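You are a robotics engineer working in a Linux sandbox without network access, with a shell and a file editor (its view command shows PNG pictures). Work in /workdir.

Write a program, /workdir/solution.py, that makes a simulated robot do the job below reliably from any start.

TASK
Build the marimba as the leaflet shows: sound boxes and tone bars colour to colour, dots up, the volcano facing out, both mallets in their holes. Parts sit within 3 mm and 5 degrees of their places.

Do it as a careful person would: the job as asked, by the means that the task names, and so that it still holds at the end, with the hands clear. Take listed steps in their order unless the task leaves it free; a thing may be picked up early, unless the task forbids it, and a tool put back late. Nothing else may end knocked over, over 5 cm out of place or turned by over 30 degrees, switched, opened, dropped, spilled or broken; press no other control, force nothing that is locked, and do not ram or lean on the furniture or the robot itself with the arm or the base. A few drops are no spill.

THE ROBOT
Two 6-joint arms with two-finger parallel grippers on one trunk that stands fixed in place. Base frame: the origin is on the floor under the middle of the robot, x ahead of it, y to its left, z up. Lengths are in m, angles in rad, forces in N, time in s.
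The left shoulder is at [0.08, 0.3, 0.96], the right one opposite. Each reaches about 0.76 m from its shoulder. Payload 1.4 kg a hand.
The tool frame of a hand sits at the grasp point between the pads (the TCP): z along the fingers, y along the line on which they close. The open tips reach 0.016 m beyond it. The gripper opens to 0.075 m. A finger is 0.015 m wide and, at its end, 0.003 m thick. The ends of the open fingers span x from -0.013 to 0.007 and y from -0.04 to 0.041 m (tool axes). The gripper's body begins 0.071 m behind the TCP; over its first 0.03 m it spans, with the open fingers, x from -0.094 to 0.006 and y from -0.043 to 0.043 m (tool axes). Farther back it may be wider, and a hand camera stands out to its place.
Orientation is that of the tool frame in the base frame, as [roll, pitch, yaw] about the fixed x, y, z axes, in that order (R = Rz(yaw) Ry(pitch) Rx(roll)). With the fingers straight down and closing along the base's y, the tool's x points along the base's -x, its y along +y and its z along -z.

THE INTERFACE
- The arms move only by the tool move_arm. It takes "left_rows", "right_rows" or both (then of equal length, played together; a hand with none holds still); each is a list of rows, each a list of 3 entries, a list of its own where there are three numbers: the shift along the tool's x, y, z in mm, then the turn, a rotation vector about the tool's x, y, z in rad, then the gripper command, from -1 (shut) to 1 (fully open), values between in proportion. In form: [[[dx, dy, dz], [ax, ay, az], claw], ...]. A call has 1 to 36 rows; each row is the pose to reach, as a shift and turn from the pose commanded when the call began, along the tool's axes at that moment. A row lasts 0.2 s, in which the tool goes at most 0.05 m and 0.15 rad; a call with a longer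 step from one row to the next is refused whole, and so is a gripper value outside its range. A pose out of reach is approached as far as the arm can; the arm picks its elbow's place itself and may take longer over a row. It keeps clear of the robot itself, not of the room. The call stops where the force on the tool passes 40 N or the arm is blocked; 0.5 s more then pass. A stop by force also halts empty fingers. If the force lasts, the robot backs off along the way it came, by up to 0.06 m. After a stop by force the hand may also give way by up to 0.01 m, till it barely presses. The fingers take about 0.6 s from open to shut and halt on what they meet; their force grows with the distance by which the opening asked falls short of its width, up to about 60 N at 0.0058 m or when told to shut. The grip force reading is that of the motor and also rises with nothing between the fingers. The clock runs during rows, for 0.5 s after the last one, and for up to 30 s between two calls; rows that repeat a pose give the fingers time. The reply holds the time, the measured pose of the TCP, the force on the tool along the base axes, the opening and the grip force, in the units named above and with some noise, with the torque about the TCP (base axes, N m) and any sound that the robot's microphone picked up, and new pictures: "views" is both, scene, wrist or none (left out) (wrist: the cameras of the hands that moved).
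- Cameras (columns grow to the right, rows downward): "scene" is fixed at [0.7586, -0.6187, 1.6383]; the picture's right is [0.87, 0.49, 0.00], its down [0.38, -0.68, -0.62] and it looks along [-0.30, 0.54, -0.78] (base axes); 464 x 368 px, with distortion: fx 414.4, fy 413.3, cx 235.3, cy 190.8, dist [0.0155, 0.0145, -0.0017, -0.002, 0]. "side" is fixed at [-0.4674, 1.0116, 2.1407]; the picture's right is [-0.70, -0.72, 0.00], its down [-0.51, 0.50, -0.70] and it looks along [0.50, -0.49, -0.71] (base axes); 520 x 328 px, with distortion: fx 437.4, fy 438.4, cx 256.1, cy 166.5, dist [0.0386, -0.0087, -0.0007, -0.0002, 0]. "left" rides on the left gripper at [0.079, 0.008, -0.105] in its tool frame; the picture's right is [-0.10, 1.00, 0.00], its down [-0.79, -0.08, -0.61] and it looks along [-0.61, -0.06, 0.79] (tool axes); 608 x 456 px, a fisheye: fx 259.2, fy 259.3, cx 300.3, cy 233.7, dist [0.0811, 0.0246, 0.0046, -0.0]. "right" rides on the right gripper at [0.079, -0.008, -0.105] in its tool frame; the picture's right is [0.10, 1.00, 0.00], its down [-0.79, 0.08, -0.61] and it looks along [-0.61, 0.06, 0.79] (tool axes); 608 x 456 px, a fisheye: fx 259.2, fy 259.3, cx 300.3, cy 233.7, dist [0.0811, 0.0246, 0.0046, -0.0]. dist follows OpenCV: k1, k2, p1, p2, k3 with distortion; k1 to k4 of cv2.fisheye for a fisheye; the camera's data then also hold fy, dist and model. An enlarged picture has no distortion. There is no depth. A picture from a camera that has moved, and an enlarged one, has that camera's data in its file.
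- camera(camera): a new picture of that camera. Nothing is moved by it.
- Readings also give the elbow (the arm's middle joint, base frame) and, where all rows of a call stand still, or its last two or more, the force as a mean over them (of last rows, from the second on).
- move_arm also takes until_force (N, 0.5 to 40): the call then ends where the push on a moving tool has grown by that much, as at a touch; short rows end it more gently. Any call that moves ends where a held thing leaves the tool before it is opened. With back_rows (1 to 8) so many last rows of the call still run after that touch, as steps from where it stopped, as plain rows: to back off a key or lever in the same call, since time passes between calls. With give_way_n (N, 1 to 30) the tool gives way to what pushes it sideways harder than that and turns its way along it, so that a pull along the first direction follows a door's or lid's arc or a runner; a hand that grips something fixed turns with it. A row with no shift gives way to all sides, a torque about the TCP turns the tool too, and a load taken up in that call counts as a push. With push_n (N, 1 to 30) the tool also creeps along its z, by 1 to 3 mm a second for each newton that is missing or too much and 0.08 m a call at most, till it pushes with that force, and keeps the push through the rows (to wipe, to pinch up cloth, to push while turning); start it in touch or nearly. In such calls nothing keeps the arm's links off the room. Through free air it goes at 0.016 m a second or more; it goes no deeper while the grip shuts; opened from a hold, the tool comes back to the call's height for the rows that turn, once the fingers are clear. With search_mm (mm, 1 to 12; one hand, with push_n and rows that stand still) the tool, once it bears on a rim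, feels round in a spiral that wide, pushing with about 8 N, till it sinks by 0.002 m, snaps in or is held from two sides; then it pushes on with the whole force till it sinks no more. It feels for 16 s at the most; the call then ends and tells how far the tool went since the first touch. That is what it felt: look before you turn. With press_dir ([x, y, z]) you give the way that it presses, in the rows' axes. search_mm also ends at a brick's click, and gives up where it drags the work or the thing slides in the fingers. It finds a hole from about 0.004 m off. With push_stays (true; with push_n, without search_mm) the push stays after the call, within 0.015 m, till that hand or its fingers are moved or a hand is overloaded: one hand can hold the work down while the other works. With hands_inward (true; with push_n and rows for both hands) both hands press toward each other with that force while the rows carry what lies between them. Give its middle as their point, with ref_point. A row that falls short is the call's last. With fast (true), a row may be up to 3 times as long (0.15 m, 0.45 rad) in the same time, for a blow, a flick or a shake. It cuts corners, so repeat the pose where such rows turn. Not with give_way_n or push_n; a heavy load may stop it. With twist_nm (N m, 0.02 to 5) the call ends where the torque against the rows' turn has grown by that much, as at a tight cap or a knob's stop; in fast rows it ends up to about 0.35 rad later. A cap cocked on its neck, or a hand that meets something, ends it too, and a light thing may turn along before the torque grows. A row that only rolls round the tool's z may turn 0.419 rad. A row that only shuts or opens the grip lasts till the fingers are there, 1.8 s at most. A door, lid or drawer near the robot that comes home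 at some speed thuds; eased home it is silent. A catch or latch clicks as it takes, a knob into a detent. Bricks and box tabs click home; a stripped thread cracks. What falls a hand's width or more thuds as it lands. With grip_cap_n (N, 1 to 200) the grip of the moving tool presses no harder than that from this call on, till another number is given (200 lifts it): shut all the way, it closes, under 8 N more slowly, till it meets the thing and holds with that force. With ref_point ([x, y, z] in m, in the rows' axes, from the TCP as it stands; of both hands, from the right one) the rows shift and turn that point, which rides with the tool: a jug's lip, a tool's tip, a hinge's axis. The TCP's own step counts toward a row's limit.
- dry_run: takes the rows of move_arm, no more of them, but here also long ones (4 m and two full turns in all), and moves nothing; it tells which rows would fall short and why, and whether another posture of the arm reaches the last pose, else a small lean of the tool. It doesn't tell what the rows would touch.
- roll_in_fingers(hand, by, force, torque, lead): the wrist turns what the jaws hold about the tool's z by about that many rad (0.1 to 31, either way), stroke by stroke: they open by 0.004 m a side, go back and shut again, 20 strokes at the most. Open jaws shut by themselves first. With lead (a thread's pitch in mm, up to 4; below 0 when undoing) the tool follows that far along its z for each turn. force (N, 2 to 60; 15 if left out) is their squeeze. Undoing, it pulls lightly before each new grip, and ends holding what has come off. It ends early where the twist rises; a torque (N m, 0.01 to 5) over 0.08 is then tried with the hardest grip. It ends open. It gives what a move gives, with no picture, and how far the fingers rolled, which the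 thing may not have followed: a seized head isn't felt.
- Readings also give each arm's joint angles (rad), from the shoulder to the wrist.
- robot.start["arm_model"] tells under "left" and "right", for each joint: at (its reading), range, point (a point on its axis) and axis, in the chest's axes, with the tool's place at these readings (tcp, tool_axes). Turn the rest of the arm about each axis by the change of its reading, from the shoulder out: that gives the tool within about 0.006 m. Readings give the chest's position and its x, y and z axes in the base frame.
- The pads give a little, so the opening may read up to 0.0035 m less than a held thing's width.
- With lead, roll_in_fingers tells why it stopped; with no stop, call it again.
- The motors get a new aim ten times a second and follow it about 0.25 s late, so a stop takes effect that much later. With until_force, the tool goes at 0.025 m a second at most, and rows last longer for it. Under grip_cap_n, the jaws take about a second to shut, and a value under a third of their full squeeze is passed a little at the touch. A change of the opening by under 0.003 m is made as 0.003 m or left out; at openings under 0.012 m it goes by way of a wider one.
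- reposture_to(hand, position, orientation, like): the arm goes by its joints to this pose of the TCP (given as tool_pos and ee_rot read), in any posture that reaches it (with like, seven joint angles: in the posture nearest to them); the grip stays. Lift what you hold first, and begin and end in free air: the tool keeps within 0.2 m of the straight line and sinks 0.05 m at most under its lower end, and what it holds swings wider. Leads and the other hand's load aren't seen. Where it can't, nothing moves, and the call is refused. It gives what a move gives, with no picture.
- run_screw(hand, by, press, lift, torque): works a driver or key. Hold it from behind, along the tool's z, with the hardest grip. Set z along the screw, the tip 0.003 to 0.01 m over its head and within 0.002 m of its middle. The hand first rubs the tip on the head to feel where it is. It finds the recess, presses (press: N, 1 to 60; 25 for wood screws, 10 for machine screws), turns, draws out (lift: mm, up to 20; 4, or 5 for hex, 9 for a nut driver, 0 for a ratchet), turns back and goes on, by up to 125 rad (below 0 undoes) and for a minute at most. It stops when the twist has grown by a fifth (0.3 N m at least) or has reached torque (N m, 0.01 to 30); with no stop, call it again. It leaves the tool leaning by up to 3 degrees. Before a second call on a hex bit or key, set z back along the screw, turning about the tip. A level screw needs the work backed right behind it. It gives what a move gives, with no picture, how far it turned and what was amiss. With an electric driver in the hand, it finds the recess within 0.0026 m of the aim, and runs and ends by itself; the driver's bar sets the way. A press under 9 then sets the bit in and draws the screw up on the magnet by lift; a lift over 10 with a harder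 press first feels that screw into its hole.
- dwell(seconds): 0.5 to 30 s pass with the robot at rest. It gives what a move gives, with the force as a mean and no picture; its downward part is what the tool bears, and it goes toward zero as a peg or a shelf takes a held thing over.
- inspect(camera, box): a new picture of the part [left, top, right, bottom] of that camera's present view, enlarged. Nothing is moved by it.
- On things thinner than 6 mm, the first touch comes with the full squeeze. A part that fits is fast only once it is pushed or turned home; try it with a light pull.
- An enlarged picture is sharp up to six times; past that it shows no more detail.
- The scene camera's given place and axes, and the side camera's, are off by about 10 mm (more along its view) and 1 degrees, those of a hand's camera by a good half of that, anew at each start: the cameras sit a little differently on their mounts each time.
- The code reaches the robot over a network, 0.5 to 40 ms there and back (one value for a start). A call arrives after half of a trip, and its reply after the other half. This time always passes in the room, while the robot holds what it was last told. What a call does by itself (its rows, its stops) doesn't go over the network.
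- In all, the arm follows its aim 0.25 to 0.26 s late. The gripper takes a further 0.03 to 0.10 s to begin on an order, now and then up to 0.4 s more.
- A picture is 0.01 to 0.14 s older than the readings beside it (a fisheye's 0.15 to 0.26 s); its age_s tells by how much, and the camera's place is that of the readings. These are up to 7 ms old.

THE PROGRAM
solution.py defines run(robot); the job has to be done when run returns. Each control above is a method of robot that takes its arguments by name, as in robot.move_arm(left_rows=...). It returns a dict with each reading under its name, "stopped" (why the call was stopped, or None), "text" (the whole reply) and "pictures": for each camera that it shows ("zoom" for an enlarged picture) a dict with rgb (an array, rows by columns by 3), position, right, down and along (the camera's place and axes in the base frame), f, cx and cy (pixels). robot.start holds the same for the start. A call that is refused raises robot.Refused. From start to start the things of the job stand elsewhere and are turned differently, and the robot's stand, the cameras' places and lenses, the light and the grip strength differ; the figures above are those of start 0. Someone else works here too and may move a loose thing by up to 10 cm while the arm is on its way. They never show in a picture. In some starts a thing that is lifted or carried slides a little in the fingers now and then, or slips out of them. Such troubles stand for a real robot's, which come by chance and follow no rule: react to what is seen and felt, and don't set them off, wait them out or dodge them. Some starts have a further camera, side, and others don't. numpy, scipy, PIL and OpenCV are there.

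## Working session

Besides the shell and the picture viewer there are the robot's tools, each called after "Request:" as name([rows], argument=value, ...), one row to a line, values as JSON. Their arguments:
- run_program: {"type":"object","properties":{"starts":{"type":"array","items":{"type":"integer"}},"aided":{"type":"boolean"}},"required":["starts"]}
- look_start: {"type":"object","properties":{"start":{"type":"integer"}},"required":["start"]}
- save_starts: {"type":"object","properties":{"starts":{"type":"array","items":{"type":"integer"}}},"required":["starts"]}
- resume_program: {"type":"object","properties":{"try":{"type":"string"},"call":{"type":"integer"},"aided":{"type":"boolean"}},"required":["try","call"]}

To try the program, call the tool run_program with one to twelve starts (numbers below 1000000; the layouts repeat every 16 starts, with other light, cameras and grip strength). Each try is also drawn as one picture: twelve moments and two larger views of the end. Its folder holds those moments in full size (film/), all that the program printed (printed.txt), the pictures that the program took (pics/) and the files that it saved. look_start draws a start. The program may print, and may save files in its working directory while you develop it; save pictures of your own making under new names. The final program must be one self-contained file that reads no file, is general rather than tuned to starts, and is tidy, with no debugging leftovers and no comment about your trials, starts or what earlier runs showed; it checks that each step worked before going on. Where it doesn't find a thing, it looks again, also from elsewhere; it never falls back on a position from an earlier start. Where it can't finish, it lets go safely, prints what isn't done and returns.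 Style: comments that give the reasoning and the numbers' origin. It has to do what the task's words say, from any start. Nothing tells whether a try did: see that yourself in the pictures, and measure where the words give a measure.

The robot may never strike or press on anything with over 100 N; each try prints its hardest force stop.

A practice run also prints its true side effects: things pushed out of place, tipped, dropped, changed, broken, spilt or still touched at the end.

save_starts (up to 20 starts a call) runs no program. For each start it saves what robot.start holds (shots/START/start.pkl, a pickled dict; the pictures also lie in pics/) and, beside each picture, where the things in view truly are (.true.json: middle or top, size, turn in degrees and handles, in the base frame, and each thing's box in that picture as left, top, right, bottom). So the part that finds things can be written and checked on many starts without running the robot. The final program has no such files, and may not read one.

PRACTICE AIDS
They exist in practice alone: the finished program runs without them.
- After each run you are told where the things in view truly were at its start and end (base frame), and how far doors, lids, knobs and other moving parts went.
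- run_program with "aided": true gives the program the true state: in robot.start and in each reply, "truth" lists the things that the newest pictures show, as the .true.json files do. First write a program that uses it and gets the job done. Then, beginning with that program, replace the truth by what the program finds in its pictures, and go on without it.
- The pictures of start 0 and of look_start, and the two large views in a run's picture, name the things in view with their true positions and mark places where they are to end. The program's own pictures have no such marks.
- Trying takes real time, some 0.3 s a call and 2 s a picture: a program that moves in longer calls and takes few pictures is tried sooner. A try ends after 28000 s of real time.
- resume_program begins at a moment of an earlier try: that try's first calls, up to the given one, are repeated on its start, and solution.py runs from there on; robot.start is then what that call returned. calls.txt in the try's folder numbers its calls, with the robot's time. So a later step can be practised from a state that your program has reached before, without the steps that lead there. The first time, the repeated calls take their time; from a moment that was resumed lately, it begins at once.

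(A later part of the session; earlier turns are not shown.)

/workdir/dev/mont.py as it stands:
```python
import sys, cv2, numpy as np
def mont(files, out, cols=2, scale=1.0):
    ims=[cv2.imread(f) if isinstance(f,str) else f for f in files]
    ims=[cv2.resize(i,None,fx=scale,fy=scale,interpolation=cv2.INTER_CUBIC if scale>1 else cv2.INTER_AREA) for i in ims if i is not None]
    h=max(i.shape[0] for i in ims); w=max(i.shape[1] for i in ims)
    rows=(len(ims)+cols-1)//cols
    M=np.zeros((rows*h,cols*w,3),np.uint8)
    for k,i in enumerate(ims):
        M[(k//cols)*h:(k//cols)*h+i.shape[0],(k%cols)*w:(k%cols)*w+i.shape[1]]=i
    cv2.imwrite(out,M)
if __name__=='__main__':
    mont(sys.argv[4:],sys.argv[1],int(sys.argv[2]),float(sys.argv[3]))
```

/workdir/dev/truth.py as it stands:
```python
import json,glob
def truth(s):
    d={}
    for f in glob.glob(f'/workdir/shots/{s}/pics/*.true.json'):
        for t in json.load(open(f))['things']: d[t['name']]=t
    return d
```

```bash
cd /workdir; cat > solution.py <<'E'
import numpy as np
def run(robot):
    print([a for a in dir(robot) if not a.startswith('__')])
    s=robot.start
    print(s.get('truth'))
    for box in ([280,80,464,290],[290,85,380,190],[370,120,464,230],[280,150,370,250],[340,190,440,290],[190,120,300,260],[70,120,230,290]):
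        r=robot.inspect(camera='scene',box=box)
        z=r['pictures']['zoom']
        print({k:(v if k!='rgb' else v.shape) for k,v in z.items()})
    print(r['text'])
E
python3 dev/mont.py v/b.png 4 0.8 shots/{1,2,3,4,5,7,8,9,10,11,12,14}/pics/000_right.png
```

```text
(no output)
```

Request:
run_program(starts=[9], aided=true)

```text
start 9: the program ran to its end; ended at 0 s after 7 calls; force stops 0; side effects: none; picture: runs/003_start9/film.png
truly, at the start (base frame, m): marimba frame middle [0.518, -0.041, 0.82], turned -90.0 degrees; red sound box middle [0.403, -0.202, 0.754], turned 82.0 degrees; red dotted tone bar middle [0.487, 0.316, 0.746], turned 0.0 degrees; orange sound box middle [0.245, -0.026, 0.754], turned -86.0 degrees; orange dotted tone bar middle [0.427, -0.386, 0.746], turned -4.0 degrees; yellow sound box middle [0.539, -0.494, 0.754], turned -95.0 degrees; yellow dotted tone bar middle [0.289, 0.332, 0.746], turned -5.0 degrees; green sound box middle [0.263, -0.182, 0.754], turned 88.0 degrees; green dotted tone bar middle [0.358, -0.381, 0.746], turned 3.0 degrees; teal sound box middle [0.412, 0.011, 0.754], turned 135.0 degrees; teal dotted tone bar middle [0.435, 0.35, 0.746], turned -3.0 degrees; blue sound box middle [0.642, -0.128, 0.754], turned -61.0 degrees; blue dotted tone bar middle [0.572, -0.345, 0.746], turned -51.0 degrees; purple sound box middle [0.266, 0.193, 0.754], turned 100.0 degrees; purple dotted tone bar middle [0.299, -0.376, 0.746], turned -3.0 degrees; pink sound box middle [0.386, 0.163, 0.754], turned 82.0 degrees
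truly, at the end (base frame, m): marimba frame middle [0.518, -0.041, 0.82], turned -90.0 degrees; red sound box middle [0.403, -0.202, 0.754], turned 82.0 degrees; red dotted tone bar middle [0.487, 0.316, 0.746], turned 0.0 degrees; orange sound box middle [0.245, -0.026, 0.754], turned -86.0 degrees; orange dotted tone bar middle [0.427, -0.386, 0.746], turned -4.0 degrees; yellow sound box middle [0.539, -0.494, 0.754], turned -95.0 degrees; yellow dotted tone bar middle [0.289, 0.332, 0.746], turned -5.0 degrees; green sound box middle [0.263, -0.182, 0.754], turned 88.0 degrees; green dotted tone bar middle [0.358, -0.381, 0.746], turned 3.0 degrees; teal sound box middle [0.412, 0.011, 0.754], turned 135.0 degrees; teal dotted tone bar middle [0.435, 0.35, 0.746], turned -3.0 degrees; blue sound box middle [0.642, -0.128, 0.754], turned -61.0 degrees; blue dotted tone bar middle [0.572, -0.345, 0.746], turned -51.0 degrees; purple sound box middle [0.266, 0.193, 0.754], turned 100.0 degrees; purple dotted tone bar middle [0.299, -0.376, 0.746], turned -3.0 degrees; pink sound box middle [0.386, 0.163, 0.754], turned 82.0 degrees
 89, 'foot_top_z': [0.739, 0.77]}, {'name': 'blue dotted tone bar', 'centre': [0.572, -0.345, 0.746], 'size': [0.03, 0.145, 0.013], 'yaw': -51.0, 'tilt': 0, 'foot_top_z': [0.74, 0.753]}, {'name': 'purple sound box', 'centre': [0.266, 0.193, 0.754], 'size': [0.03, 0.046, 0.078], 'yaw': 100.0, 'tilt': 88, 'foot_top_z': [0.738, 0.771]}, {'name': 'purple dotted tone bar', 'centre': [0.299, -0.376, 0.746], 'size': [0.03, 0.136, 0.013], 'yaw': -3.0, 'tilt': 0, 'foot_top_z': [0.74, 0.753]}, {'name': 'pink sound box', 'centre': [0.386, 0.163, 0.754], 'size': [0.03, 0.046, 0.071], 'yaw': 82.0, 'tilt': 88, 'foot_top_z': [0.738, 0.771]}]
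{'position': array([ 0.1391, -0.7685,  1.5822]), 'right': array([ 0.8474, -0.5309,  0.    ]), 'down': array([-0.3869, -0.6176, -0.6848]), 'along': array([ 0.3635,  0.5803, -0.7288]), 'f': 716.3, 'cx': 42.8, 'cy': 196.9, 'age_s': 0.024, 'rgb': (374, 464, 3)}
{'position': array([ 0.1391, -0.7685,  1.5822]), 'right': array([ 0.8474, -0.5309,  0.    ]), 'down': array([-0.3869, -0.6176, -0.6848]), 'along': array([ 0.3635,  0.5803, -0.7288]), 'f': 1433.7, 'cx': -122.5, 'cy': 376.3, 'age_s': 0.031, 'rgb': (374, 464, 3)}
{'position': array([ 0.1391, -0.7685,  1.5822]), 'right': array([ 0.8474, -0.5309,  0.    ]), 'down': array([-0.3869, -0.6176, -0.6848]), 'along': array([ 0.3635,  0.5803, -0.7288]), 'f': 1367.4, 'cx': -340.0, 'cy': 240.0, 'age_s': 0.048, 'rgb': (374, 464, 3)}
{'position': array([ 0.1391, -0.7685,  1.5822]), 'right': array([ 0.8474, -0.5309,  0.    ]), 'down': array([-0.3869, -0.6176, -0.6848]), 'along': array([ 0.3635,  0.5803, -0.7288]), 'f': 1502.0, 'cx': -102.3, 'cy': 152.3, 'age_s': 0.021, 'rgb': (374, 464, 3)}
{'position': array([ 0.1391, -0.7685,  1.5822]), 'right': array([ 0.8474, -0.5309,  0.    ]), 'down': array([-0.3869, -0.6176, -0.6848]), 'along': array([ 0.3635,  0.5803, -0.7288]), 'f': 1503.2, 'cx': -344.4, 'cy': 2.6, 'age_s': 0.038, 'rgb': (374, 464, 3)}
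{'position': array([ 0.1391, -0.7685,  1.5822]), 'right': array([ 0.8474, -0.5309,  0.    ]), 'down': array([-0.3869, -0.6176, -0.6848]), 'along': array([ 0.3635,  0.5803, -0.7288]), 'f': 1073.2, 'cx': 206.0, 'cy': 188.7, 'age_s': 0.021, 'rgb': (374, 464, 3)}
{'position': array([ 0.1391, -0.7685,  1.5822]), 'right': array([ 0.8474, -0.5309,  0.    ]), 'down': array([-0.3869, -0.6176, -0.6848]), 'along': array([ 0.3635,  0.5803, -0.7288]), 'f': 884.5, 'cx': 418.1, 'cy': 155.4, 'age_s': 0.028, 'rgb': (374, 464, 3)}
2.19 times; it has an f, cx and cy of its own
```

```bash
cd /workdir; ls -R runs/003_start9; head -c 1200 runs/003_start9/printed.txt; cat runs/003_start9/calls.txt; python3 dev/mont.py v/a.png 3 1.3 runs/003_start9/pics/*zoom*.png
```

```text
runs/003_start9:
calls.txt
film
film.png
pics
printed.txt
solution.py

runs/003_start9/film:
00_0s.png
01_0s.png
02_0s.png
03_0s.png
04_0s.png
05_0s.png
06_0s.png
07_0s.png
08_0s.png
09_0s.png
10_0s.png
11_0s.png

runs/003_start9/pics:
000_left.json
000_left.png
000_right.json
000_right.png
000_scene.json
000_scene.png
000_side.json
000_side.png
001_zoom.json
001_zoom.png
002_zoom.json
002_zoom.png
003_zoom.json
003_zoom.png
004_zoom.json
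004_zoom.png
005_zoom.json
005_zoom.png
006_zoom.json
006_zoom.png
007_zoom.json
007_zoom.png
['Refused', '_answer', '_n', 'start']
[{'name': 'marimba frame', 'centre': [0.518, -0.041, 0.82], 'size': [0.462, 0.174, 0.161], 'yaw': -90.0, 'tilt': 0, 'foot_top_z': [0.74, 0.901]}, {'name': 'red sound box', 'centre': [0.403, -0.202, 0.754], 'size': [0.03, 0.046, 0.12], 'yaw': 82.0, 'tilt': 89, 'foot_top_z': [0.739, 0.77]}, {'name': 'red dotted tone bar', 'centre': [0.487, 0.316, 0.746], 'size': [0.03, 0.19, 0.013], 'yaw': 0.0, 'tilt': 0, 'foot_top_z': [0.74, 0.753]}, {'name': 'orange sound box', 'centre': [0.245, -0.026, 0.754], 'size': [0.03, 0.046, 0.113], 'yaw': -86.0, 'tilt': 89, 'foot_top_z': [0.739, 0.77]}, {'name': 'orange dotted tone bar', 'centre': [0.427, -0.386, 0.746], 'size': [0.03, 0.181, 0.013], 'yaw': -4.0, 'tilt': 0, 'foot_top_z': [0.74, 0.753]}, {'name': 'yellow sound box', 'centre': [0.539, -0.494, 0.754], 'size': [0.03, 0.046, 0.106], 'yaw': -95.0, 'tilt': 89, 'foot_top_z': [0.739, 0.77]}, {'name': 'yellow dotted tone bar', 'centre': [0.289, 0.332, 0.746], 'size': [0.03, 0.172, 0.013], 'yaw': -5.0, 'tilt': 0, 'foot_top_z': [0.74, 0.753]}, {'name': 'green sound box', 'centre': [0.263, -0.182, 0.754], 'size': [0.03, 0.046, 0.099], 'yaw': 88.0, 'tilt': 89, 'foot1 0.0 s inspect
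2 0.1 s inspect
3 0.1 s inspect
4 0.2 s inspect
5 0.2 s inspect
6 0.3 s inspect
7 0.3 s inspect
```

View /workdir/v/a.png

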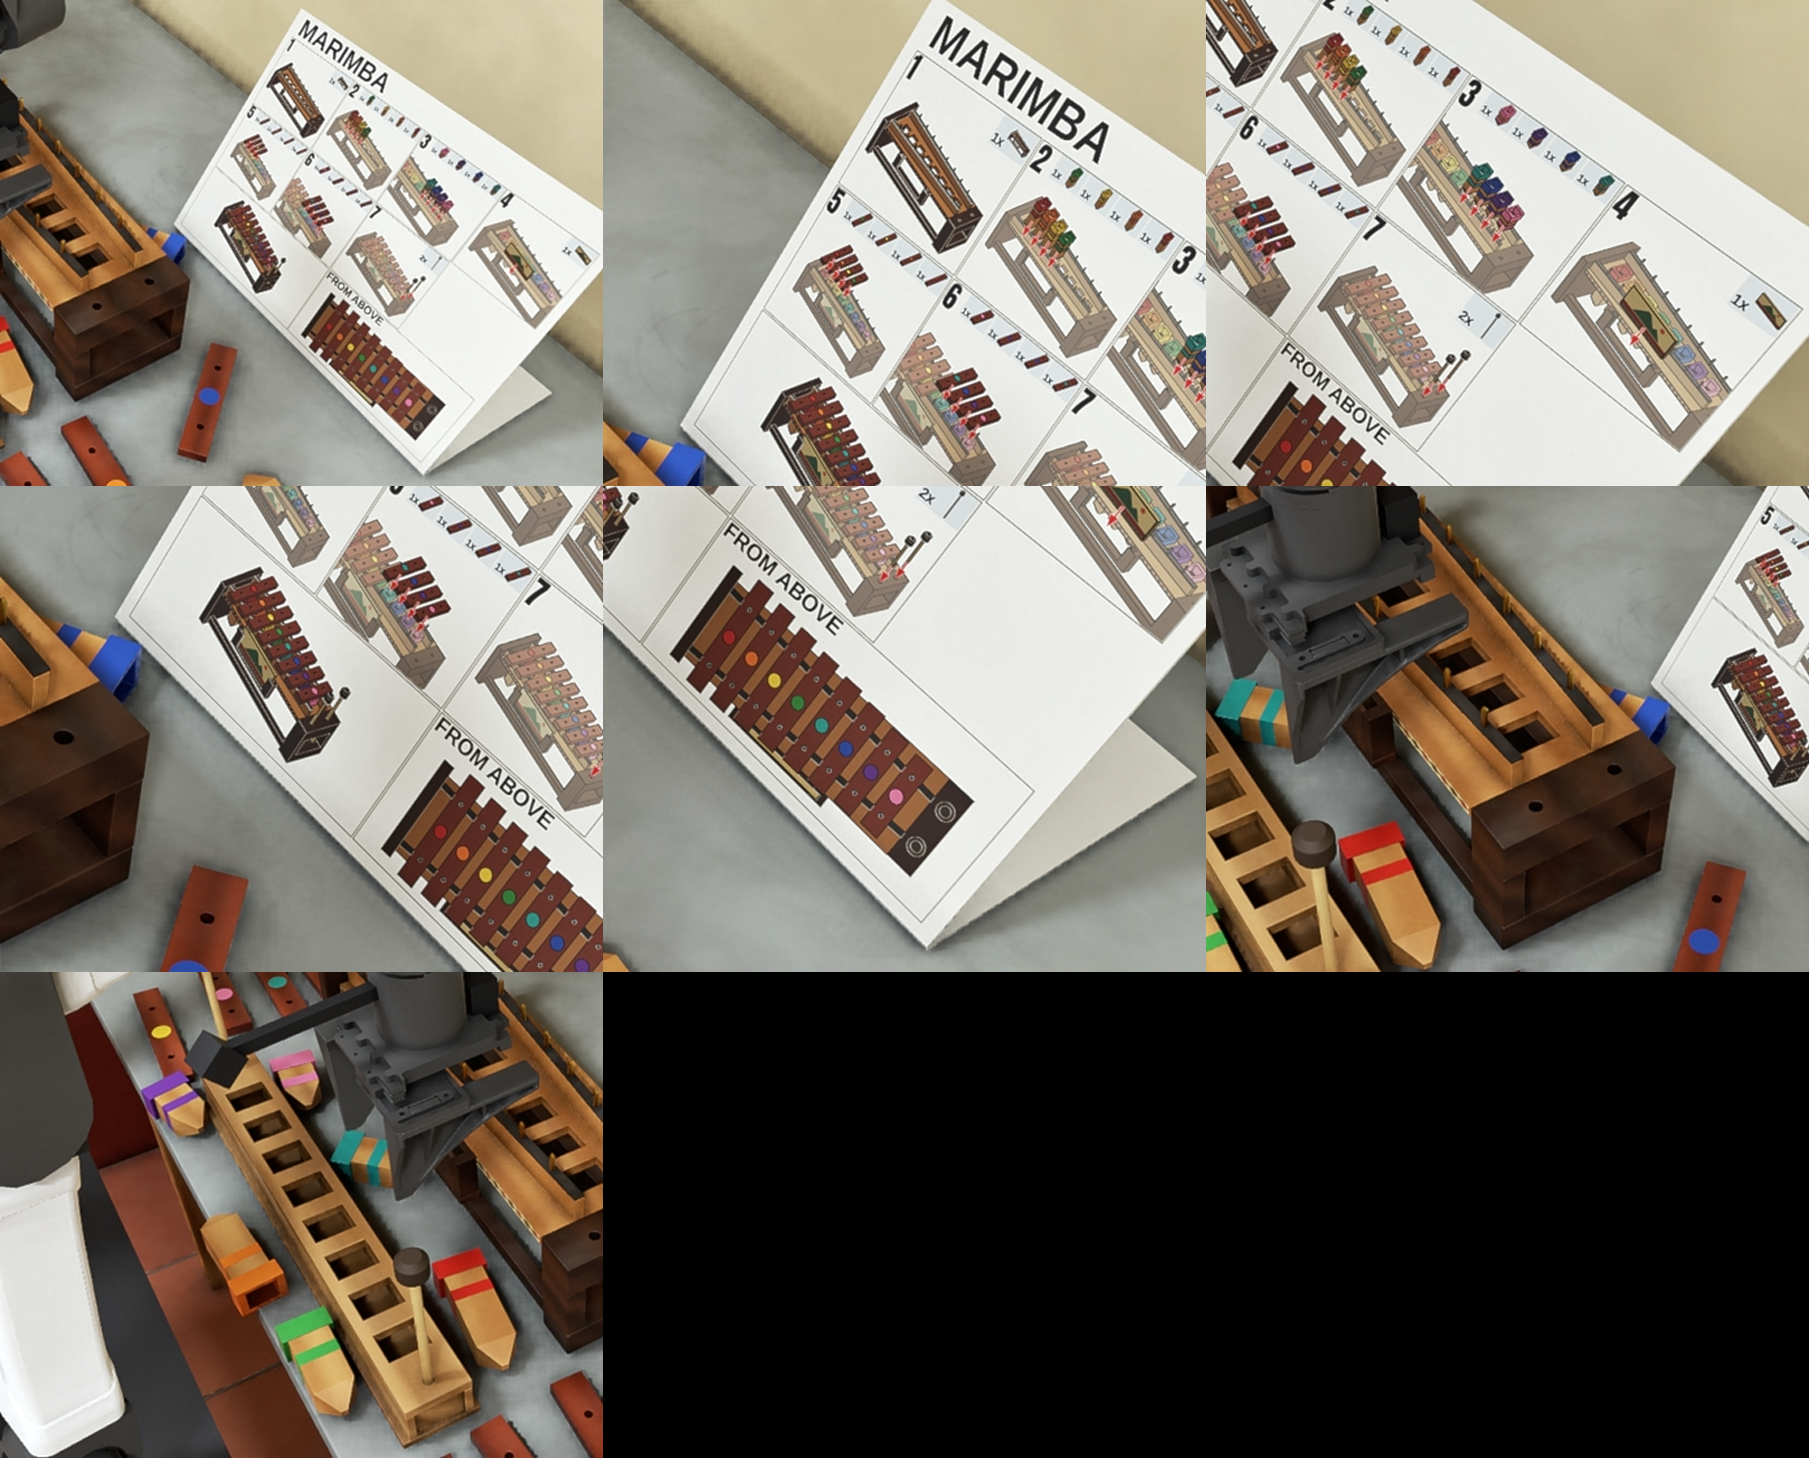

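```bash
cd /workdir; python3 -m pip list 2>/dev/null | head -40; which gcc g++ cc clang; cat > solution.py <<'E'
import numpy as np, time, sys, os
def show(r,tag):
    print('=====',tag); print(r['text'][:1500]); print([k for k in r])
def run(robot):
    s=robot.start
    print(sys.version, os.cpu_count())
    r=robot.dry_run(right_rows=[[[0,0,0],[0,0,0],1]]); show(r,'dry')
    r=robot.dry_run(right_rows=[[[-200,0,0],[0,0,0],1],[[-400,0,0],[0,0,0],1],[[-600,0,0],[0,0,0],1]]); show(r,'dry')
    r=robot.move_arm(right_rows=[[[0,0,0],[0,0,0],1]]); show(r,'still')
    r=robot.move_arm(right_rows=[[[0,0,-40],[0,0,0],1]]); show(r,'up40')
    r=robot.move_arm(right_rows=[[[0,-40*k,0],[0,0,0],1] for k in range(1,6)]); print(r['t'],r['right_tool_pos'],r['right_ee_rot'],r['right_force'])
    r=robot.dwell(seconds=1); print(r['t'],r['right_tool_pos'],r['right_ee_rot'],r['right_force'])
    r=robot.move_arm(right_rows=[[[-40*k,0,0],[0,0,0],1] for k in range(1,6)]); print(r['t'],r['right_tool_pos'],r['right_ee_rot'],r['right_force'])
    r=robot.dwell(seconds=1); print(r['t'],r['right_tool_pos'],r['right_ee_rot'],r['right_force'])
    for d in ([1,0,0],)*8+([-1,0,0],)*8+([0,1,0],)*8+([0,-1,0],)*8+([0,0,1],)*8+([0,0,-1],)*8:
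        r=robot.move_arm(right_rows=[[d,[0,0,0],1]]); print(d,r['t'],r['right_tool_pos'],r['right_ee_rot'],r['right_force'],r['right_joint angles'])
    r=robot.reposture_to(hand='right',position=[0.35,-0.3,1.05],orientation=[np.pi,0,np.pi]); show(r,'repos')
    r=robot.camera(camera='right'); show(r,'cam'); print(r.get('truth'))
    r=robot.inspect(camera='right',box=[200,100,400,250]); show(r,'insp');print({k:(v if k!='rgb' else v.shape) for k,v in r['pictures']['zoom'].items()}); print([t['name'] for t in r.get('truth')])
    r=robot.inspect(camera='right',box=[0,0,608,456]); show(r,'insp');print({k:(v if k!='rgb' else v.shape) for k,v in r['pictures']['zoom'].items()})
    r=robot.inspect(camera='right',box=[400,150,560,270]); show(r,'insp');print({k:(v if k!='rgb' else v.shape) for k,v in r['pictures']['zoom'].items()})
    r=robot.inspect(camera='side',box=[100,140,200,230]); show(r,'insp');print({k:(v if k!='rgb' else v.shape) for k,v in r['pictures']['zoom'].items()}); print(r.get('truth'))
E
```

```text
which: no gcc in (/usr/local/sbin:/usr/local/bin:/usr/sbin:/usr/bin:/sbin:/bin)
which: no g++ in (/usr/local/sbin:/usr/local/bin:/usr/sbin:/usr/bin:/sbin:/bin)
which: no cc in (/usr/local/sbin:/usr/local/bin:/usr/sbin:/usr/bin:/sbin:/bin)
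which: no clang in (/usr/local/sbin:/usr/local/bin:/usr/sbin:/usr/bin:/sbin:/bin)
```

Request:
run_program(starts=[0], aided=true)

```text
start 0: the program crashed; ended at 42 s after 57 calls; force stops 0; side effects: none; picture: runs/004_start0/film.png
truly, at the start (base frame, m): marimba frame middle [0.568, 0.109, 0.82], turned -90.0 degrees; red sound box middle [0.442, 0.026, 0.754], turned -82.0 degrees; red dotted tone bar middle [0.632, 0.498, 0.746], turned -11.0 degrees; orange sound box middle [0.445, 0.205, 0.758], turned -176.0 degrees; orange dotted tone bar middle [0.48, -0.294, 0.746], turned 5.0 degrees; yellow sound box middle [0.441, -0.065, 0.77], turned -86.0 degrees; yellow dotted tone bar middle [0.329, 0.492, 0.746], turned -3.0 degrees; green sound box middle [0.375, 0.285, 0.797], turned -90.0 degrees; green dotted tone bar middle [0.425, -0.272, 0.746], turned -1.0 degrees; teal sound box middle [0.707, 0.22, 0.754], turned -13.0 degrees; teal dotted tone bar middle [0.48, 0.519, 0.746], turned 7.0 degrees; blue sound box middle [0.633, -0.202, 0.754], turned 55.0 degrees; blue dotted tone bar middle [0.539, -0.33, 0.746], turned 178.0 degrees; purple sound box middle [0.319, 0.344, 0.754], turned -98.0 degrees; purple dotted tone bar middle [0.367, -0.362, 0.746], turned 0.0 degrees; pink sound box middle [0.375, 0.085, 0.783], turned -90.0 degrees
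truly, at the end (base frame, m): marimba frame middle [0.568, 0.109, 0.82], turned -90.0 degrees; red sound box middle [0.442, 0.026, 0.754], turned -82.0 degrees; red dotted tone bar middle [0.632, 0.498, 0.746], turned -11.0 degrees; orange sound box middle [0.445, 0.205, 0.758], turned -176.0 degrees; orange dotted tone bar middle [0.48, -0.294, 0.746], turned 5.0 degrees; yellow sound box middle [0.441, -0.065, 0.77], turned -86.0 degrees; yellow dotted tone bar middle [0.329, 0.492, 0.746], turned -3.0 degrees; green sound box middle [0.375, 0.285, 0.797], turned -90.0 degrees; green dotted tone bar middle [0.425, -0.272, 0.746], turned -1.0 degrees; teal sound box middle [0.707, 0.22, 0.754], turned -13.0 degrees; teal dotted tone bar middle [0.48, 0.519, 0.746], turned 7.0 degrees; blue sound box middle [0.633, -0.202, 0.754], turned 55.0 degrees; blue dotted tone bar middle [0.539, -0.33, 0.746], turned 178.0 degrees; purple sound box middle [0.319, 0.344, 0.754], turned -98.0 degrees; purple dotted tone bar middle [0.367, -0.362, 0.746], turned 0.0 degrees; pink sound box middle [0.375, 0.085, 0.783], turned -90.0 degrees
 1.447, 1.524, 1.593, -0.007]
[0, 0, 1] 32.5 [0.3266, -0.304, 1.0349] [-3.119, 0.026, -3.135] [0.3, 2.0, 0.2] [0.0, 0.145, 0.0, 1.447, 1.524, 1.593, -0.007]
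[0, 0, 1] 33.2 [0.3267, -0.304, 1.0349] [-3.119, 0.026, -3.135] [-1.4, 1.1, 0.5] [0.0, 0.145, 0.0, 1.447, 1.524, 1.592, -0.007]
[0, 0, 1] 33.9 [0.3267, -0.3041, 1.0348] [-3.119, 0.026, -3.135] [0.4, 2.0, 1.9] [0.0, 0.145, 0.0, 1.447, 1.524, 1.593, -0.007]
[0, 0, 1] 34.6 [0.3268, -0.3041, 1.0347] [-3.119, 0.026, -3.135] [2.6, 0.8, 4.2] [0.0, 0.145, 0.0, 1.447, 1.524, 1.592, -0.007]
[0, 0, 1] 35.4 [0.3266, -0.304, 1.0346] [-3.119, 0.028, -3.134] [3.3, 0.6, 2.6] [0.0, 0.145, 0.0, 1.449, 1.522, 1.592, -0.007]
[0, 0, 1] 36.1 [0.3271, -0.3049, 1.0336] [-3.119, 0.028, -3.136] [2.6, 0.8, 3.0] [-0.003, 0.145, 0.0, 1.452, 1.517, 1.592, -0.009]
[0, 0, -1] 36.8 [0.3273, -0.3049, 1.0335] [-3.119, 0.028, -3.136] [2.2, 0.8, 3.2] [-0.003, 0.145, 0.0, 1.452, 1.517, 1.592, -0.009]
[0, 0, -1] 37.5 [0.3273, -0.305, 1.0335] [-3.119, 0.028, -3.136] [0.8, 0.2, 2.5] [-0.003, 0.145, 0.0, 1.452, 1.517, 1.592, -0.009]
[0, 0, -1] 38.3 [0.3272, -0.305, 1.0335] [-3.121, 0.028, -3.136] [-2.0, 1.3, -0.5] [-0.003, 0.145, 0.0, 1.452, 1.517, 1.592, -0.009]
[0, 0, -1] 39.0 [0.3273, -0.305, 1.0335] [-3.121, 0.028, -3.136] [-2.3, 2.0, -0.2] [-0.003, 0.145, 0.0, 1.452, 1.517, 1.592, -0.009]
[0, 0, -1] 39.7 [0.3273, -0.3051, 1.0336] [-3.121, 0.028, -3.136] [-3.3, 0.4, -1.1] [-0.003, 0.145, 0.0, 1.452, 1.517, 1.592, -0.009]
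[0, 0, -1] 40.4 [0.3272, -0.3051, 1.0336] [-3.121, 0.028, -3.136] [-3.8, 1.7, -3.0] [-0.003, 0.145, 0.0, 1.45, 1.518, 1.592, -0.009]
[0, 0, -1] 41.2 [0.3272, -0.3051, 1.0337] [-3.121, 0.028, -3.136] [-4.5, 0.8, -3.2] [-0.003, 0.145, 0.0, 1.45, 1.518, 1.592, -0.009]
[0, 0, -1] 41.9 [0.3271, -0.3051, 1.0338] [-3.121, 0.026, -3.136] [-4.8, 1.0, -3.7] [-0.003, 0.145, 0.0, 1.45, 1.518, 1.592, -0.009]
Traceback (most recent call last):
  File "solution.py", line 17, in run
    r=robot.reposture_to(hand='right',position=[0.35,-0.3,1.05],orientation=[np.pi,0,np.pi]); show(r,'repos')
Refused: it found no way there; nothing moved
```

```bash
cd /workdir; python3 - <<'E'
import pickle, numpy as np
from scipy.spatial.transform import Rotation as Ro
np.set_printoptions(precision=4,suppress=True)
for s in (0,1,5,9):
  d=pickle.load(open(f'shots/{s}/start.pkl','rb'))
  print(s,d['chest position'],d['chest axes'])
  for h in ('left','right'):
    m=d['arm_model'][h]
    P=np.array(m['point']);A=np.array(m['axis']);q=np.array(m['at']);tcp=np.array(m['tcp']);R=np.array(m['tool_axes']).T
    goal=np.array([0,0,0,np.pi/2,np.pi/2,np.pi/2,0])
    for j in range(7):
        if j==2: continue
        r=Ro.from_rotvec(A[j]/np.linalg.norm(A[j])*(goal[j]-q[j])).as_matrix()
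        for k in range(j+1,7): P[k]=P[j]+r@(P[k]-P[j]);A[k]=r@A[k]
        tcp=P[j]+r@(tcp-P[j]);R=r@R
    if s<2 : print(h,P.tolist().__repr__()[:0],P[[0,1,3,4,5,6]].ravel(),A[[0,1,3,4,5,6]].ravel(),tcp,R.ravel())
for s in range(16):
  d=pickle.load(open(f'shots/{s}/start.pkl','rb'))
  p=d['pictures']
  print(s,d['chest position'],d['left_tool_pos'],d['right_tool_pos'],p['scene']['position'],p['scene']['f'],p['side']['position'] if 'side' in p else None,p['left']['f'],p['left']['cx'],p['right']['f'],p['left']['dist'])
E
```

```text
0 [0.0001, -0.0, 0.9599] [[1.0, -0.0004, 0.0], [0.0004, 1.0, 0.0], [0.0, 0.0, 1.0]]
left  [ 0.06    0.3    -0.0409  0.08    0.2999  0.      0.0801  0.3     0.264
  0.3251  0.3     0.3239  0.3645  0.3     0.2499  0.325   0.3     0.2147] [ 0.      0.     -1.     -0.0001  1.      0.     -0.0001  1.     -0.
 -0.0001  1.     -0.      1.      0.0001 -0.0001  0.0001 -0.0001  1.    ] [0.281  0.3001 0.0836] [-1.     -0.0002 -0.0001 -0.0001  1.      0.0001  0.      0.0001 -1.    ]
right  [ 0.06   -0.3    -0.0409  0.08   -0.3    -0.      0.08   -0.3     0.264
  0.325  -0.3     0.324   0.3645 -0.3     0.25    0.325  -0.3001  0.2147] [ 0.      0.      1.      0.      1.      0.      0.      1.     -0.
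  0.      1.     -0.     -1.     -0.      0.      0.      0.0001 -1.    ] [ 0.2809 -0.3     0.0837] [-1.      0.0001  0.      0.      1.      0.0001  0.      0.     -1.    ]
1 [-0.0, 0.0001, 0.9601] [[1.0, -0.0004, 0.0], [0.0004, 1.0, 0.0], [0.0, 0.0, 1.0]]
left  [ 0.06    0.3    -0.0409  0.08    0.3     0.      0.08    0.2999  0.264
  0.3251  0.3     0.324   0.3645  0.3001  0.2499  0.325   0.3     0.2147] [ 0.      0.     -1.     -0.0001  1.      0.     -0.0001  1.     -0.
 -0.0001  1.     -0.      1.      0.0001 -0.      0.0001 -0.      1.    ] [0.281  0.3    0.0837] [-1.     -0.0001 -0.0001 -0.0001  1.      0.      0.0001  0.0001 -1.    ]
right  [ 0.06   -0.3    -0.0409  0.08   -0.3    -0.      0.08   -0.3     0.264
  0.325  -0.3     0.324   0.3645 -0.3     0.2499  0.325  -0.3     0.2147] [ 0.      0.      1.     -0.0001  1.      0.     -0.0001  1.     -0.
 -0.0001  1.     -0.     -1.     -0.0001  0.0001 -0.0001 -0.     -1.    ] [ 0.281  -0.3     0.0836] [-1.     -0.0001 -0.0001 -0.      1.     -0.      0.     -0.0001 -1.    ]
5 [-0.0001, -0.0, 0.96] [[1.0, 0.0, 0.0], [0.0, 1.0, 0.0], [0.0, 0.0, 1.0]]
9 [-0.0001, 0.0002, 0.9599] [[1.0, -0.0004, 0.0], [0.0004, 1.0, 0.0], [0.0, 0.0, 1.0]]
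0 [0.0001, -0.0, 0.9599] [0.3082, 0.2959, 1.025] [0.2563, -0.1052, 1.0278] [ 0.7586 -0.6187  1.6383] 414.4 [-0.4674  1.0116  2.1407] 259.2 300.3 259.2 [ 0.0811  0.0246  0.0046 -0.    ]
1 [-0.0, 0.0001, 0.9601] [0.3093, 0.3013, 1.0236] [0.3363, -0.2848, 1.0268] [-0.7334 -1.426   2.3388] 504.4 [0.6202 0.7929 1.4361] 259.2 300.3 259.2 [ 0.0811  0.0246  0.0046 -0.    ]
2 [0.0002, 0.0001, 0.96] [0.308, 0.3022, 1.0247] [0.2922, -0.2655, 1.0281] [ 0.7544 -0.7966  1.6104] 360.5 [ 0.0165 -1.0486  1.7744] 259.2 300.3 259.2 [ 0.0811  0.0246  0.0046 -0.    ]
3 [-0.0, 0.0, 0.9599] [0.3097, 0.3015, 1.0294] [0.2954, -0.1625, 1.033] [0.8247 0.6581 1.6601] 354.2 [ 0.0663 -0.3787  1.7533] 259.2 300.3 259.2 [ 0.0811  0.0246  0.0046 -0.    ]
4 [-0.0, 0.0, 0.9599] [0.3098, 0.3021, 1.0245] [0.2974, -0.1489, 1.0286] [0.8739 0.6073 1.6888] 318.1 [-0.0037  0.7944  1.9476] 259.2 300.3 259.2 [ 0.0811  0.0246  0.0046 -0.    ]
5 [-0.0001, -0.0, 0.96] [0.3995, 0.298, 0.8855] [0.3996, -0.3002, 0.8843] [-0.3571  0.7305  1.8383] 504.3 [ 0.0109 -0.9125  1.8379] 259.2 300.3 259.2 [ 0.0811  0.0246  0.0046 -0.    ]
6 [0.0, 0.0, 0.9601] [0.3087, 0.3044, 1.0253] [0.3197, -0.3635, 1.0283] [ 0.1209 -0.8069  2.0686] 504.4 [0.7399 0.7015 1.5869] 259.2 300.3 259.2 [ 0.0811  0.0246  0.0046 -0.    ]
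7 [-0.0001, 0.0, 0.9599] [0.3086, 0.3033, 1.0241] [0.2813, -0.1868, 1.0282] [ 0.74   -0.5473  1.7532] 360.0 [-0.2309 -1.0032  2.3116] 259.2 300.3 259.2 [ 0.0811  0.0246  0.0046 -0.    ]
8 [0.0, -0.0001, 0.9601] [0.3075, 0.2964, 0.882] [0.3975, -0.3002, 0.8825] [ 0.468  -0.6682  1.6216] 384.2 [-0.2459 -0.7563  1.8197] 259.2 300.3 259.2 [ 0.0811  0.0246  0.0046 -0.    ]
9 [-0.0001, 0.0002, 0.9599] [0.3094, 0.2962, 1.0247] [0.3233, -0.2296, 1.0279] [ 0.1391 -0.7685  1.5822] 403.1 [0.681  0.6825 1.5323] 259.2 300.3 259.2 [ 0.0811  0.0246  0.0046 -0.    ]
10 [-0.0002, -0.0, 0.9599] [0.3089, 0.3011, 1.0236] [0.292, -0.1604, 1.0276] [0.8056 0.5576 1.6985] 319.2 [-0.3136 -0.9337  2.2529] 259.2 300.3 259.2 [ 0.0811  0.0246  0.0046 -0.    ]
11 [-0.0, -0.0, 0.96] [0.3094, 0.3033, 1.0234] [0.325, -0.2254, 1.0271] [0.8645 0.6031 1.7123] 326.6 [-0.1989 -0.9648  2.2657] 259.2 300.3 259.2 [ 0.0811  0.0246  0.0046 -0.    ]
12 [0.0, -0.0002, 0.9599] [0.2976, 0.2974, 1.026] [0.291, -0.2692, 1.0279] [-0.1815  0.7182  1.9001] 504.4 [ 0.6984 -0.997   1.8992] 259.2 300.3 259.2 [ 0.0811  0.0246  0.0046 -0.    ]
13 [0.0, -0.0001, 0.9601] [0.3083, 0.298, 1.0238] [0.3023, -0.2562, 1.0279] [0.7801 0.7821 1.5914] 343.9 [-0.3928 -1.0417  2.0874] 259.2 300.3 259.2 [ 0.0811  0.0246  0.0046 -0.    ]
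14 [0.0, -0.0001, 0.9601] [0.3989, 0.3021, 0.8833] [0.3988, -0.3018, 0.8884] [-0.0605  0.7086  2.0283] 467.1 [-0.0884 -0.6473  2.0278] 259.2 300.3 259.2 [ 0.0811  0.0246  0.0046 -0.    ]
15 [-0.0, 0.0001, 0.9601] [0.3065, 0.2991, 0.882] [0.4002, -0.3017, 0.8836] [-0.2211 -1.3204  1.8676] 504.4 [-0.5254  0.9508  2.1706] 259.2 300.3 259.2 [ 0.0811  0.0246  0.0046 -0.    ]
```

```bash
cd /workdir
cat > dev/kin.py <<'E'
import numpy as np
from scipy.spatial.transform import Rotation
def rx(a):
    c,s=np.cos(a),np.sin(a); return np.array([[1,0,0],[0,c,-s],[0,s,c]])
def ry(a):
    c,s=np.cos(a),np.sin(a); return np.array([[c,0,s],[0,1,0],[-s,0,c]])
def rz(a):
    c,s=np.cos(a),np.sin(a); return np.array([[c,-s,0],[s,c,0],[0,0,1]])
def pose(R=np.eye(3),p=(0,0,0)):
    T=np.eye(4);T[:3,:3]=R;T[:3,3]=p;return T
def inv(T):
    return pose(T[:3,:3].T,-T[:3,:3].T@T[:3,3])
def rlog(R): return Rotation.from_matrix(R).as_rotvec()
def rexp(v): return Rotation.from_rotvec(v).as_matrix()
DOWN=np.diag([-1.,1,-1])
SIDE={'left':-1,'right':1}
LIM=np.array([[-2.583,3.019],[-1.5359,2.0595],[.0349,3.0543],[-1.5359,1.5359],[.0349,3.1067],[-2.0595,2.0595]])
def fk(h,q):
    s=SIDE[h];A=rz(s*q[0]);p=np.array([.06,-s*.3,.96])+A@[.02,0,0]
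    p=p+A@ry(q[1])@[0,0,.264]
    p=p+A@ry(q[1]+q[2]-np.pi/2)@[.245,0,.06]
    B=A@ry(q[1]+q[2]+q[3]-np.pi);p=p+B@[0,0,-.074]
    R=B@rx(-s*(q[4]-np.pi/2))@rz(-s*q[5])@DOWN
    return pose(R,p+R@[.044,0,.1663])
def ik(h,T):
    s=SIDE[h];R=T[:3,:3];W=T[:3,3]-R@[.044,0,.1663]-[.06,-s*.3,.96]
    a=np.arctan2(W[1],W[0]);M=rz(-a)@R@DOWN
    phi=np.arcsin(-M[1,2]);th=np.arctan2(M[0,2],M[2,2]);psi=np.arctan2(M[1,0],M[1,1])
    r=np.hypot(W[0],W[1])-.02+.074*np.sin(th);z=W[2]+.074*np.cos(th)
    L1,L2=.264,np.hypot(.245,.06);d=np.hypot(r,z)
    c=(d*d-L1*L1-L2*L2)/(2*L1*L2)
    if abs(c)>1: return None
    e=np.arccos(c);q2=np.arctan2(r,z)-np.arctan2(L2*np.sin(e),L1+L2*c);q3=e+np.arctan2(.06,.245)
    return np.array([s*a,q2,q3,th+np.pi-q2-q3,np.pi/2-s*phi,-s*psi])
def ok(q): return q is not None and np.all(q>=LIM[:,0]) and np.all(q<=LIM[:,1])
def read_pose(r,h): return pose(Rotation.from_euler('xyz',r[h+'_ee_rot']).as_matrix(),r[h+'_tool_pos'])
def read_q(r,h): return np.array(r[h+'_joint angles'])[[0,1,3,4,5,6]]
E
python3 - <<'E'
import sys; sys.path.insert(0,'dev')
from kin import *
import pickle
np.set_printoptions(precision=4,suppress=True)
for s in (0,5,9):
  d=pickle.load(open(f'shots/{s}/start.pkl','rb'))
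  for h in SIDE:
    T=read_pose(d,h);q=read_q(d,h)
    print(fk(h,q)[:3,3]-T[:3,3],ik(h,T)-q)
E
python3 - <<'E'
import cv2,numpy as np
ims=[cv2.imread(f'/workdir/shots/{s}/pics/000_right.png')[170:400,90:520] for s in range(8)]
import sys; sys.path.insert(0,'/workdir/dev')
from mont import mont
mont(ims,'/workdir/v/a.png',4,1.0)
E
cat dev/kin.py > solution.py; cat >> solution.py <<'E'
import pickle,time
def run(robot):
    log=[]
    cmd={}
    def keep(r,tag):
        log.append((tag,{k:v for k,v in r.items() if k!='pictures'},{c:{k:v for k,v in p.items() if k!='rgb'} for c,p in r.get('pictures',{}).items()},{h:cmd[h].copy() for h in cmd}))
        return r
    def goto(h,T,g=1):
        C=cmd[h];D=inv(C)@T;v=rlog(D[:3,:3]);n=int(max(1,np.ceil(np.linalg.norm(D[:3,3])/.04),np.ceil(np.linalg.norm(v)/.12)))
        rows=[[(D[:3,3]*1000*k/n).tolist(),(v*k/n).tolist(),g] for k in range(1,n+1)]
        cmd[h]=T
        r=keep(robot.move_arm(**{h+'_rows':rows}),'move');return r
    s=robot.start
    for h in SIDE:
        cmd[h]=read_pose(s,h)
        T=cmd[h].copy();T[2,3]=1.02;goto(h,T)
        T=fk(h,[-1.3,0.0,1.6,1.45,np.pi/2,0])
        e=Rotation.from_matrix(T[:3,:3]).as_euler('xyz')
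        r=robot.reposture_to(hand=h,position=T[:3,3].tolist(),orientation=e.tolist());cmd[h]=T;keep(r,'repos')
        print(r['text'],T[:3,3],e)
    t0=time.time()
    F=np.array(s['truth'][0]['centre'])
    for cam in ('scene','side'):
        if cam not in s['pictures']: continue
        p=s['pictures'][cam];R=np.array([p['right'],p['down'],p['along']])
        P=np.array([[x,y,z] for x in (F[0]-.25,F[0]+.16) for y in (F[1]-.27,F[1]+.52) for z in (.74,.92)])
        c=(P-p['position'])@R.T;uv=c[:,:2]/c[:,2:]*p['f']+[p['cx'],p['cy']]
        H,W=p['rgb'].shape[:2]
        lo=np.maximum(uv.min(0),0);hi=np.minimum(uv.max(0),[W,H])
        zoom=min(6,1800/p['f']*np.linalg.norm(p['position']-F))
        w,hh=W/zoom,H/zoom
        nx,ny=int(np.ceil((hi[0]-lo[0])/w/.93)),int(np.ceil((hi[1]-lo[1])/hh/.93))
        for y in np.linspace(lo[1],hi[1]-hh,ny):
            for x in np.linspace(lo[0],hi[0]-w,nx):
                r=keep(robot.inspect(camera=cam,box=[int(x),int(y),int(x+w),int(y+hh)]),cam)
                print(cam,r['text'],r['pictures']['zoom']['rgb'].shape,[t['name'] for t in r['truth']],time.time()-t0)
    pickle.dump(log,open('log.pkl','wb'))
E
```

```text
[-0.0002 -0.0002  0.0002] [-0.0014  0.0013 -0.0004  0.     -0.001  -0.001 ]
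[0.0001 0.0001 0.0004] [ 0.0004 -0.0004  0.0022 -0.0013  0.0012  0.0007]
[-0.0001 -0.0001 -0.0001] [-0.0003 -0.001   0.0007 -0.0009 -0.      0.0001]
[ 0.0001 -0.0002 -0.0001] [ 0.0005  0.     -0.0002  0.0008 -0.      0.0009]
[-0.0001  0.0003  0.0001] [ 0.0015  0.0001  0.0002 -0.0004 -0.0002 -0.0011]
[-0.      0.0004 -0.0001] [-0.0008 -0.0011  0.0008 -0.0007  0.0009 -0.0005]
```

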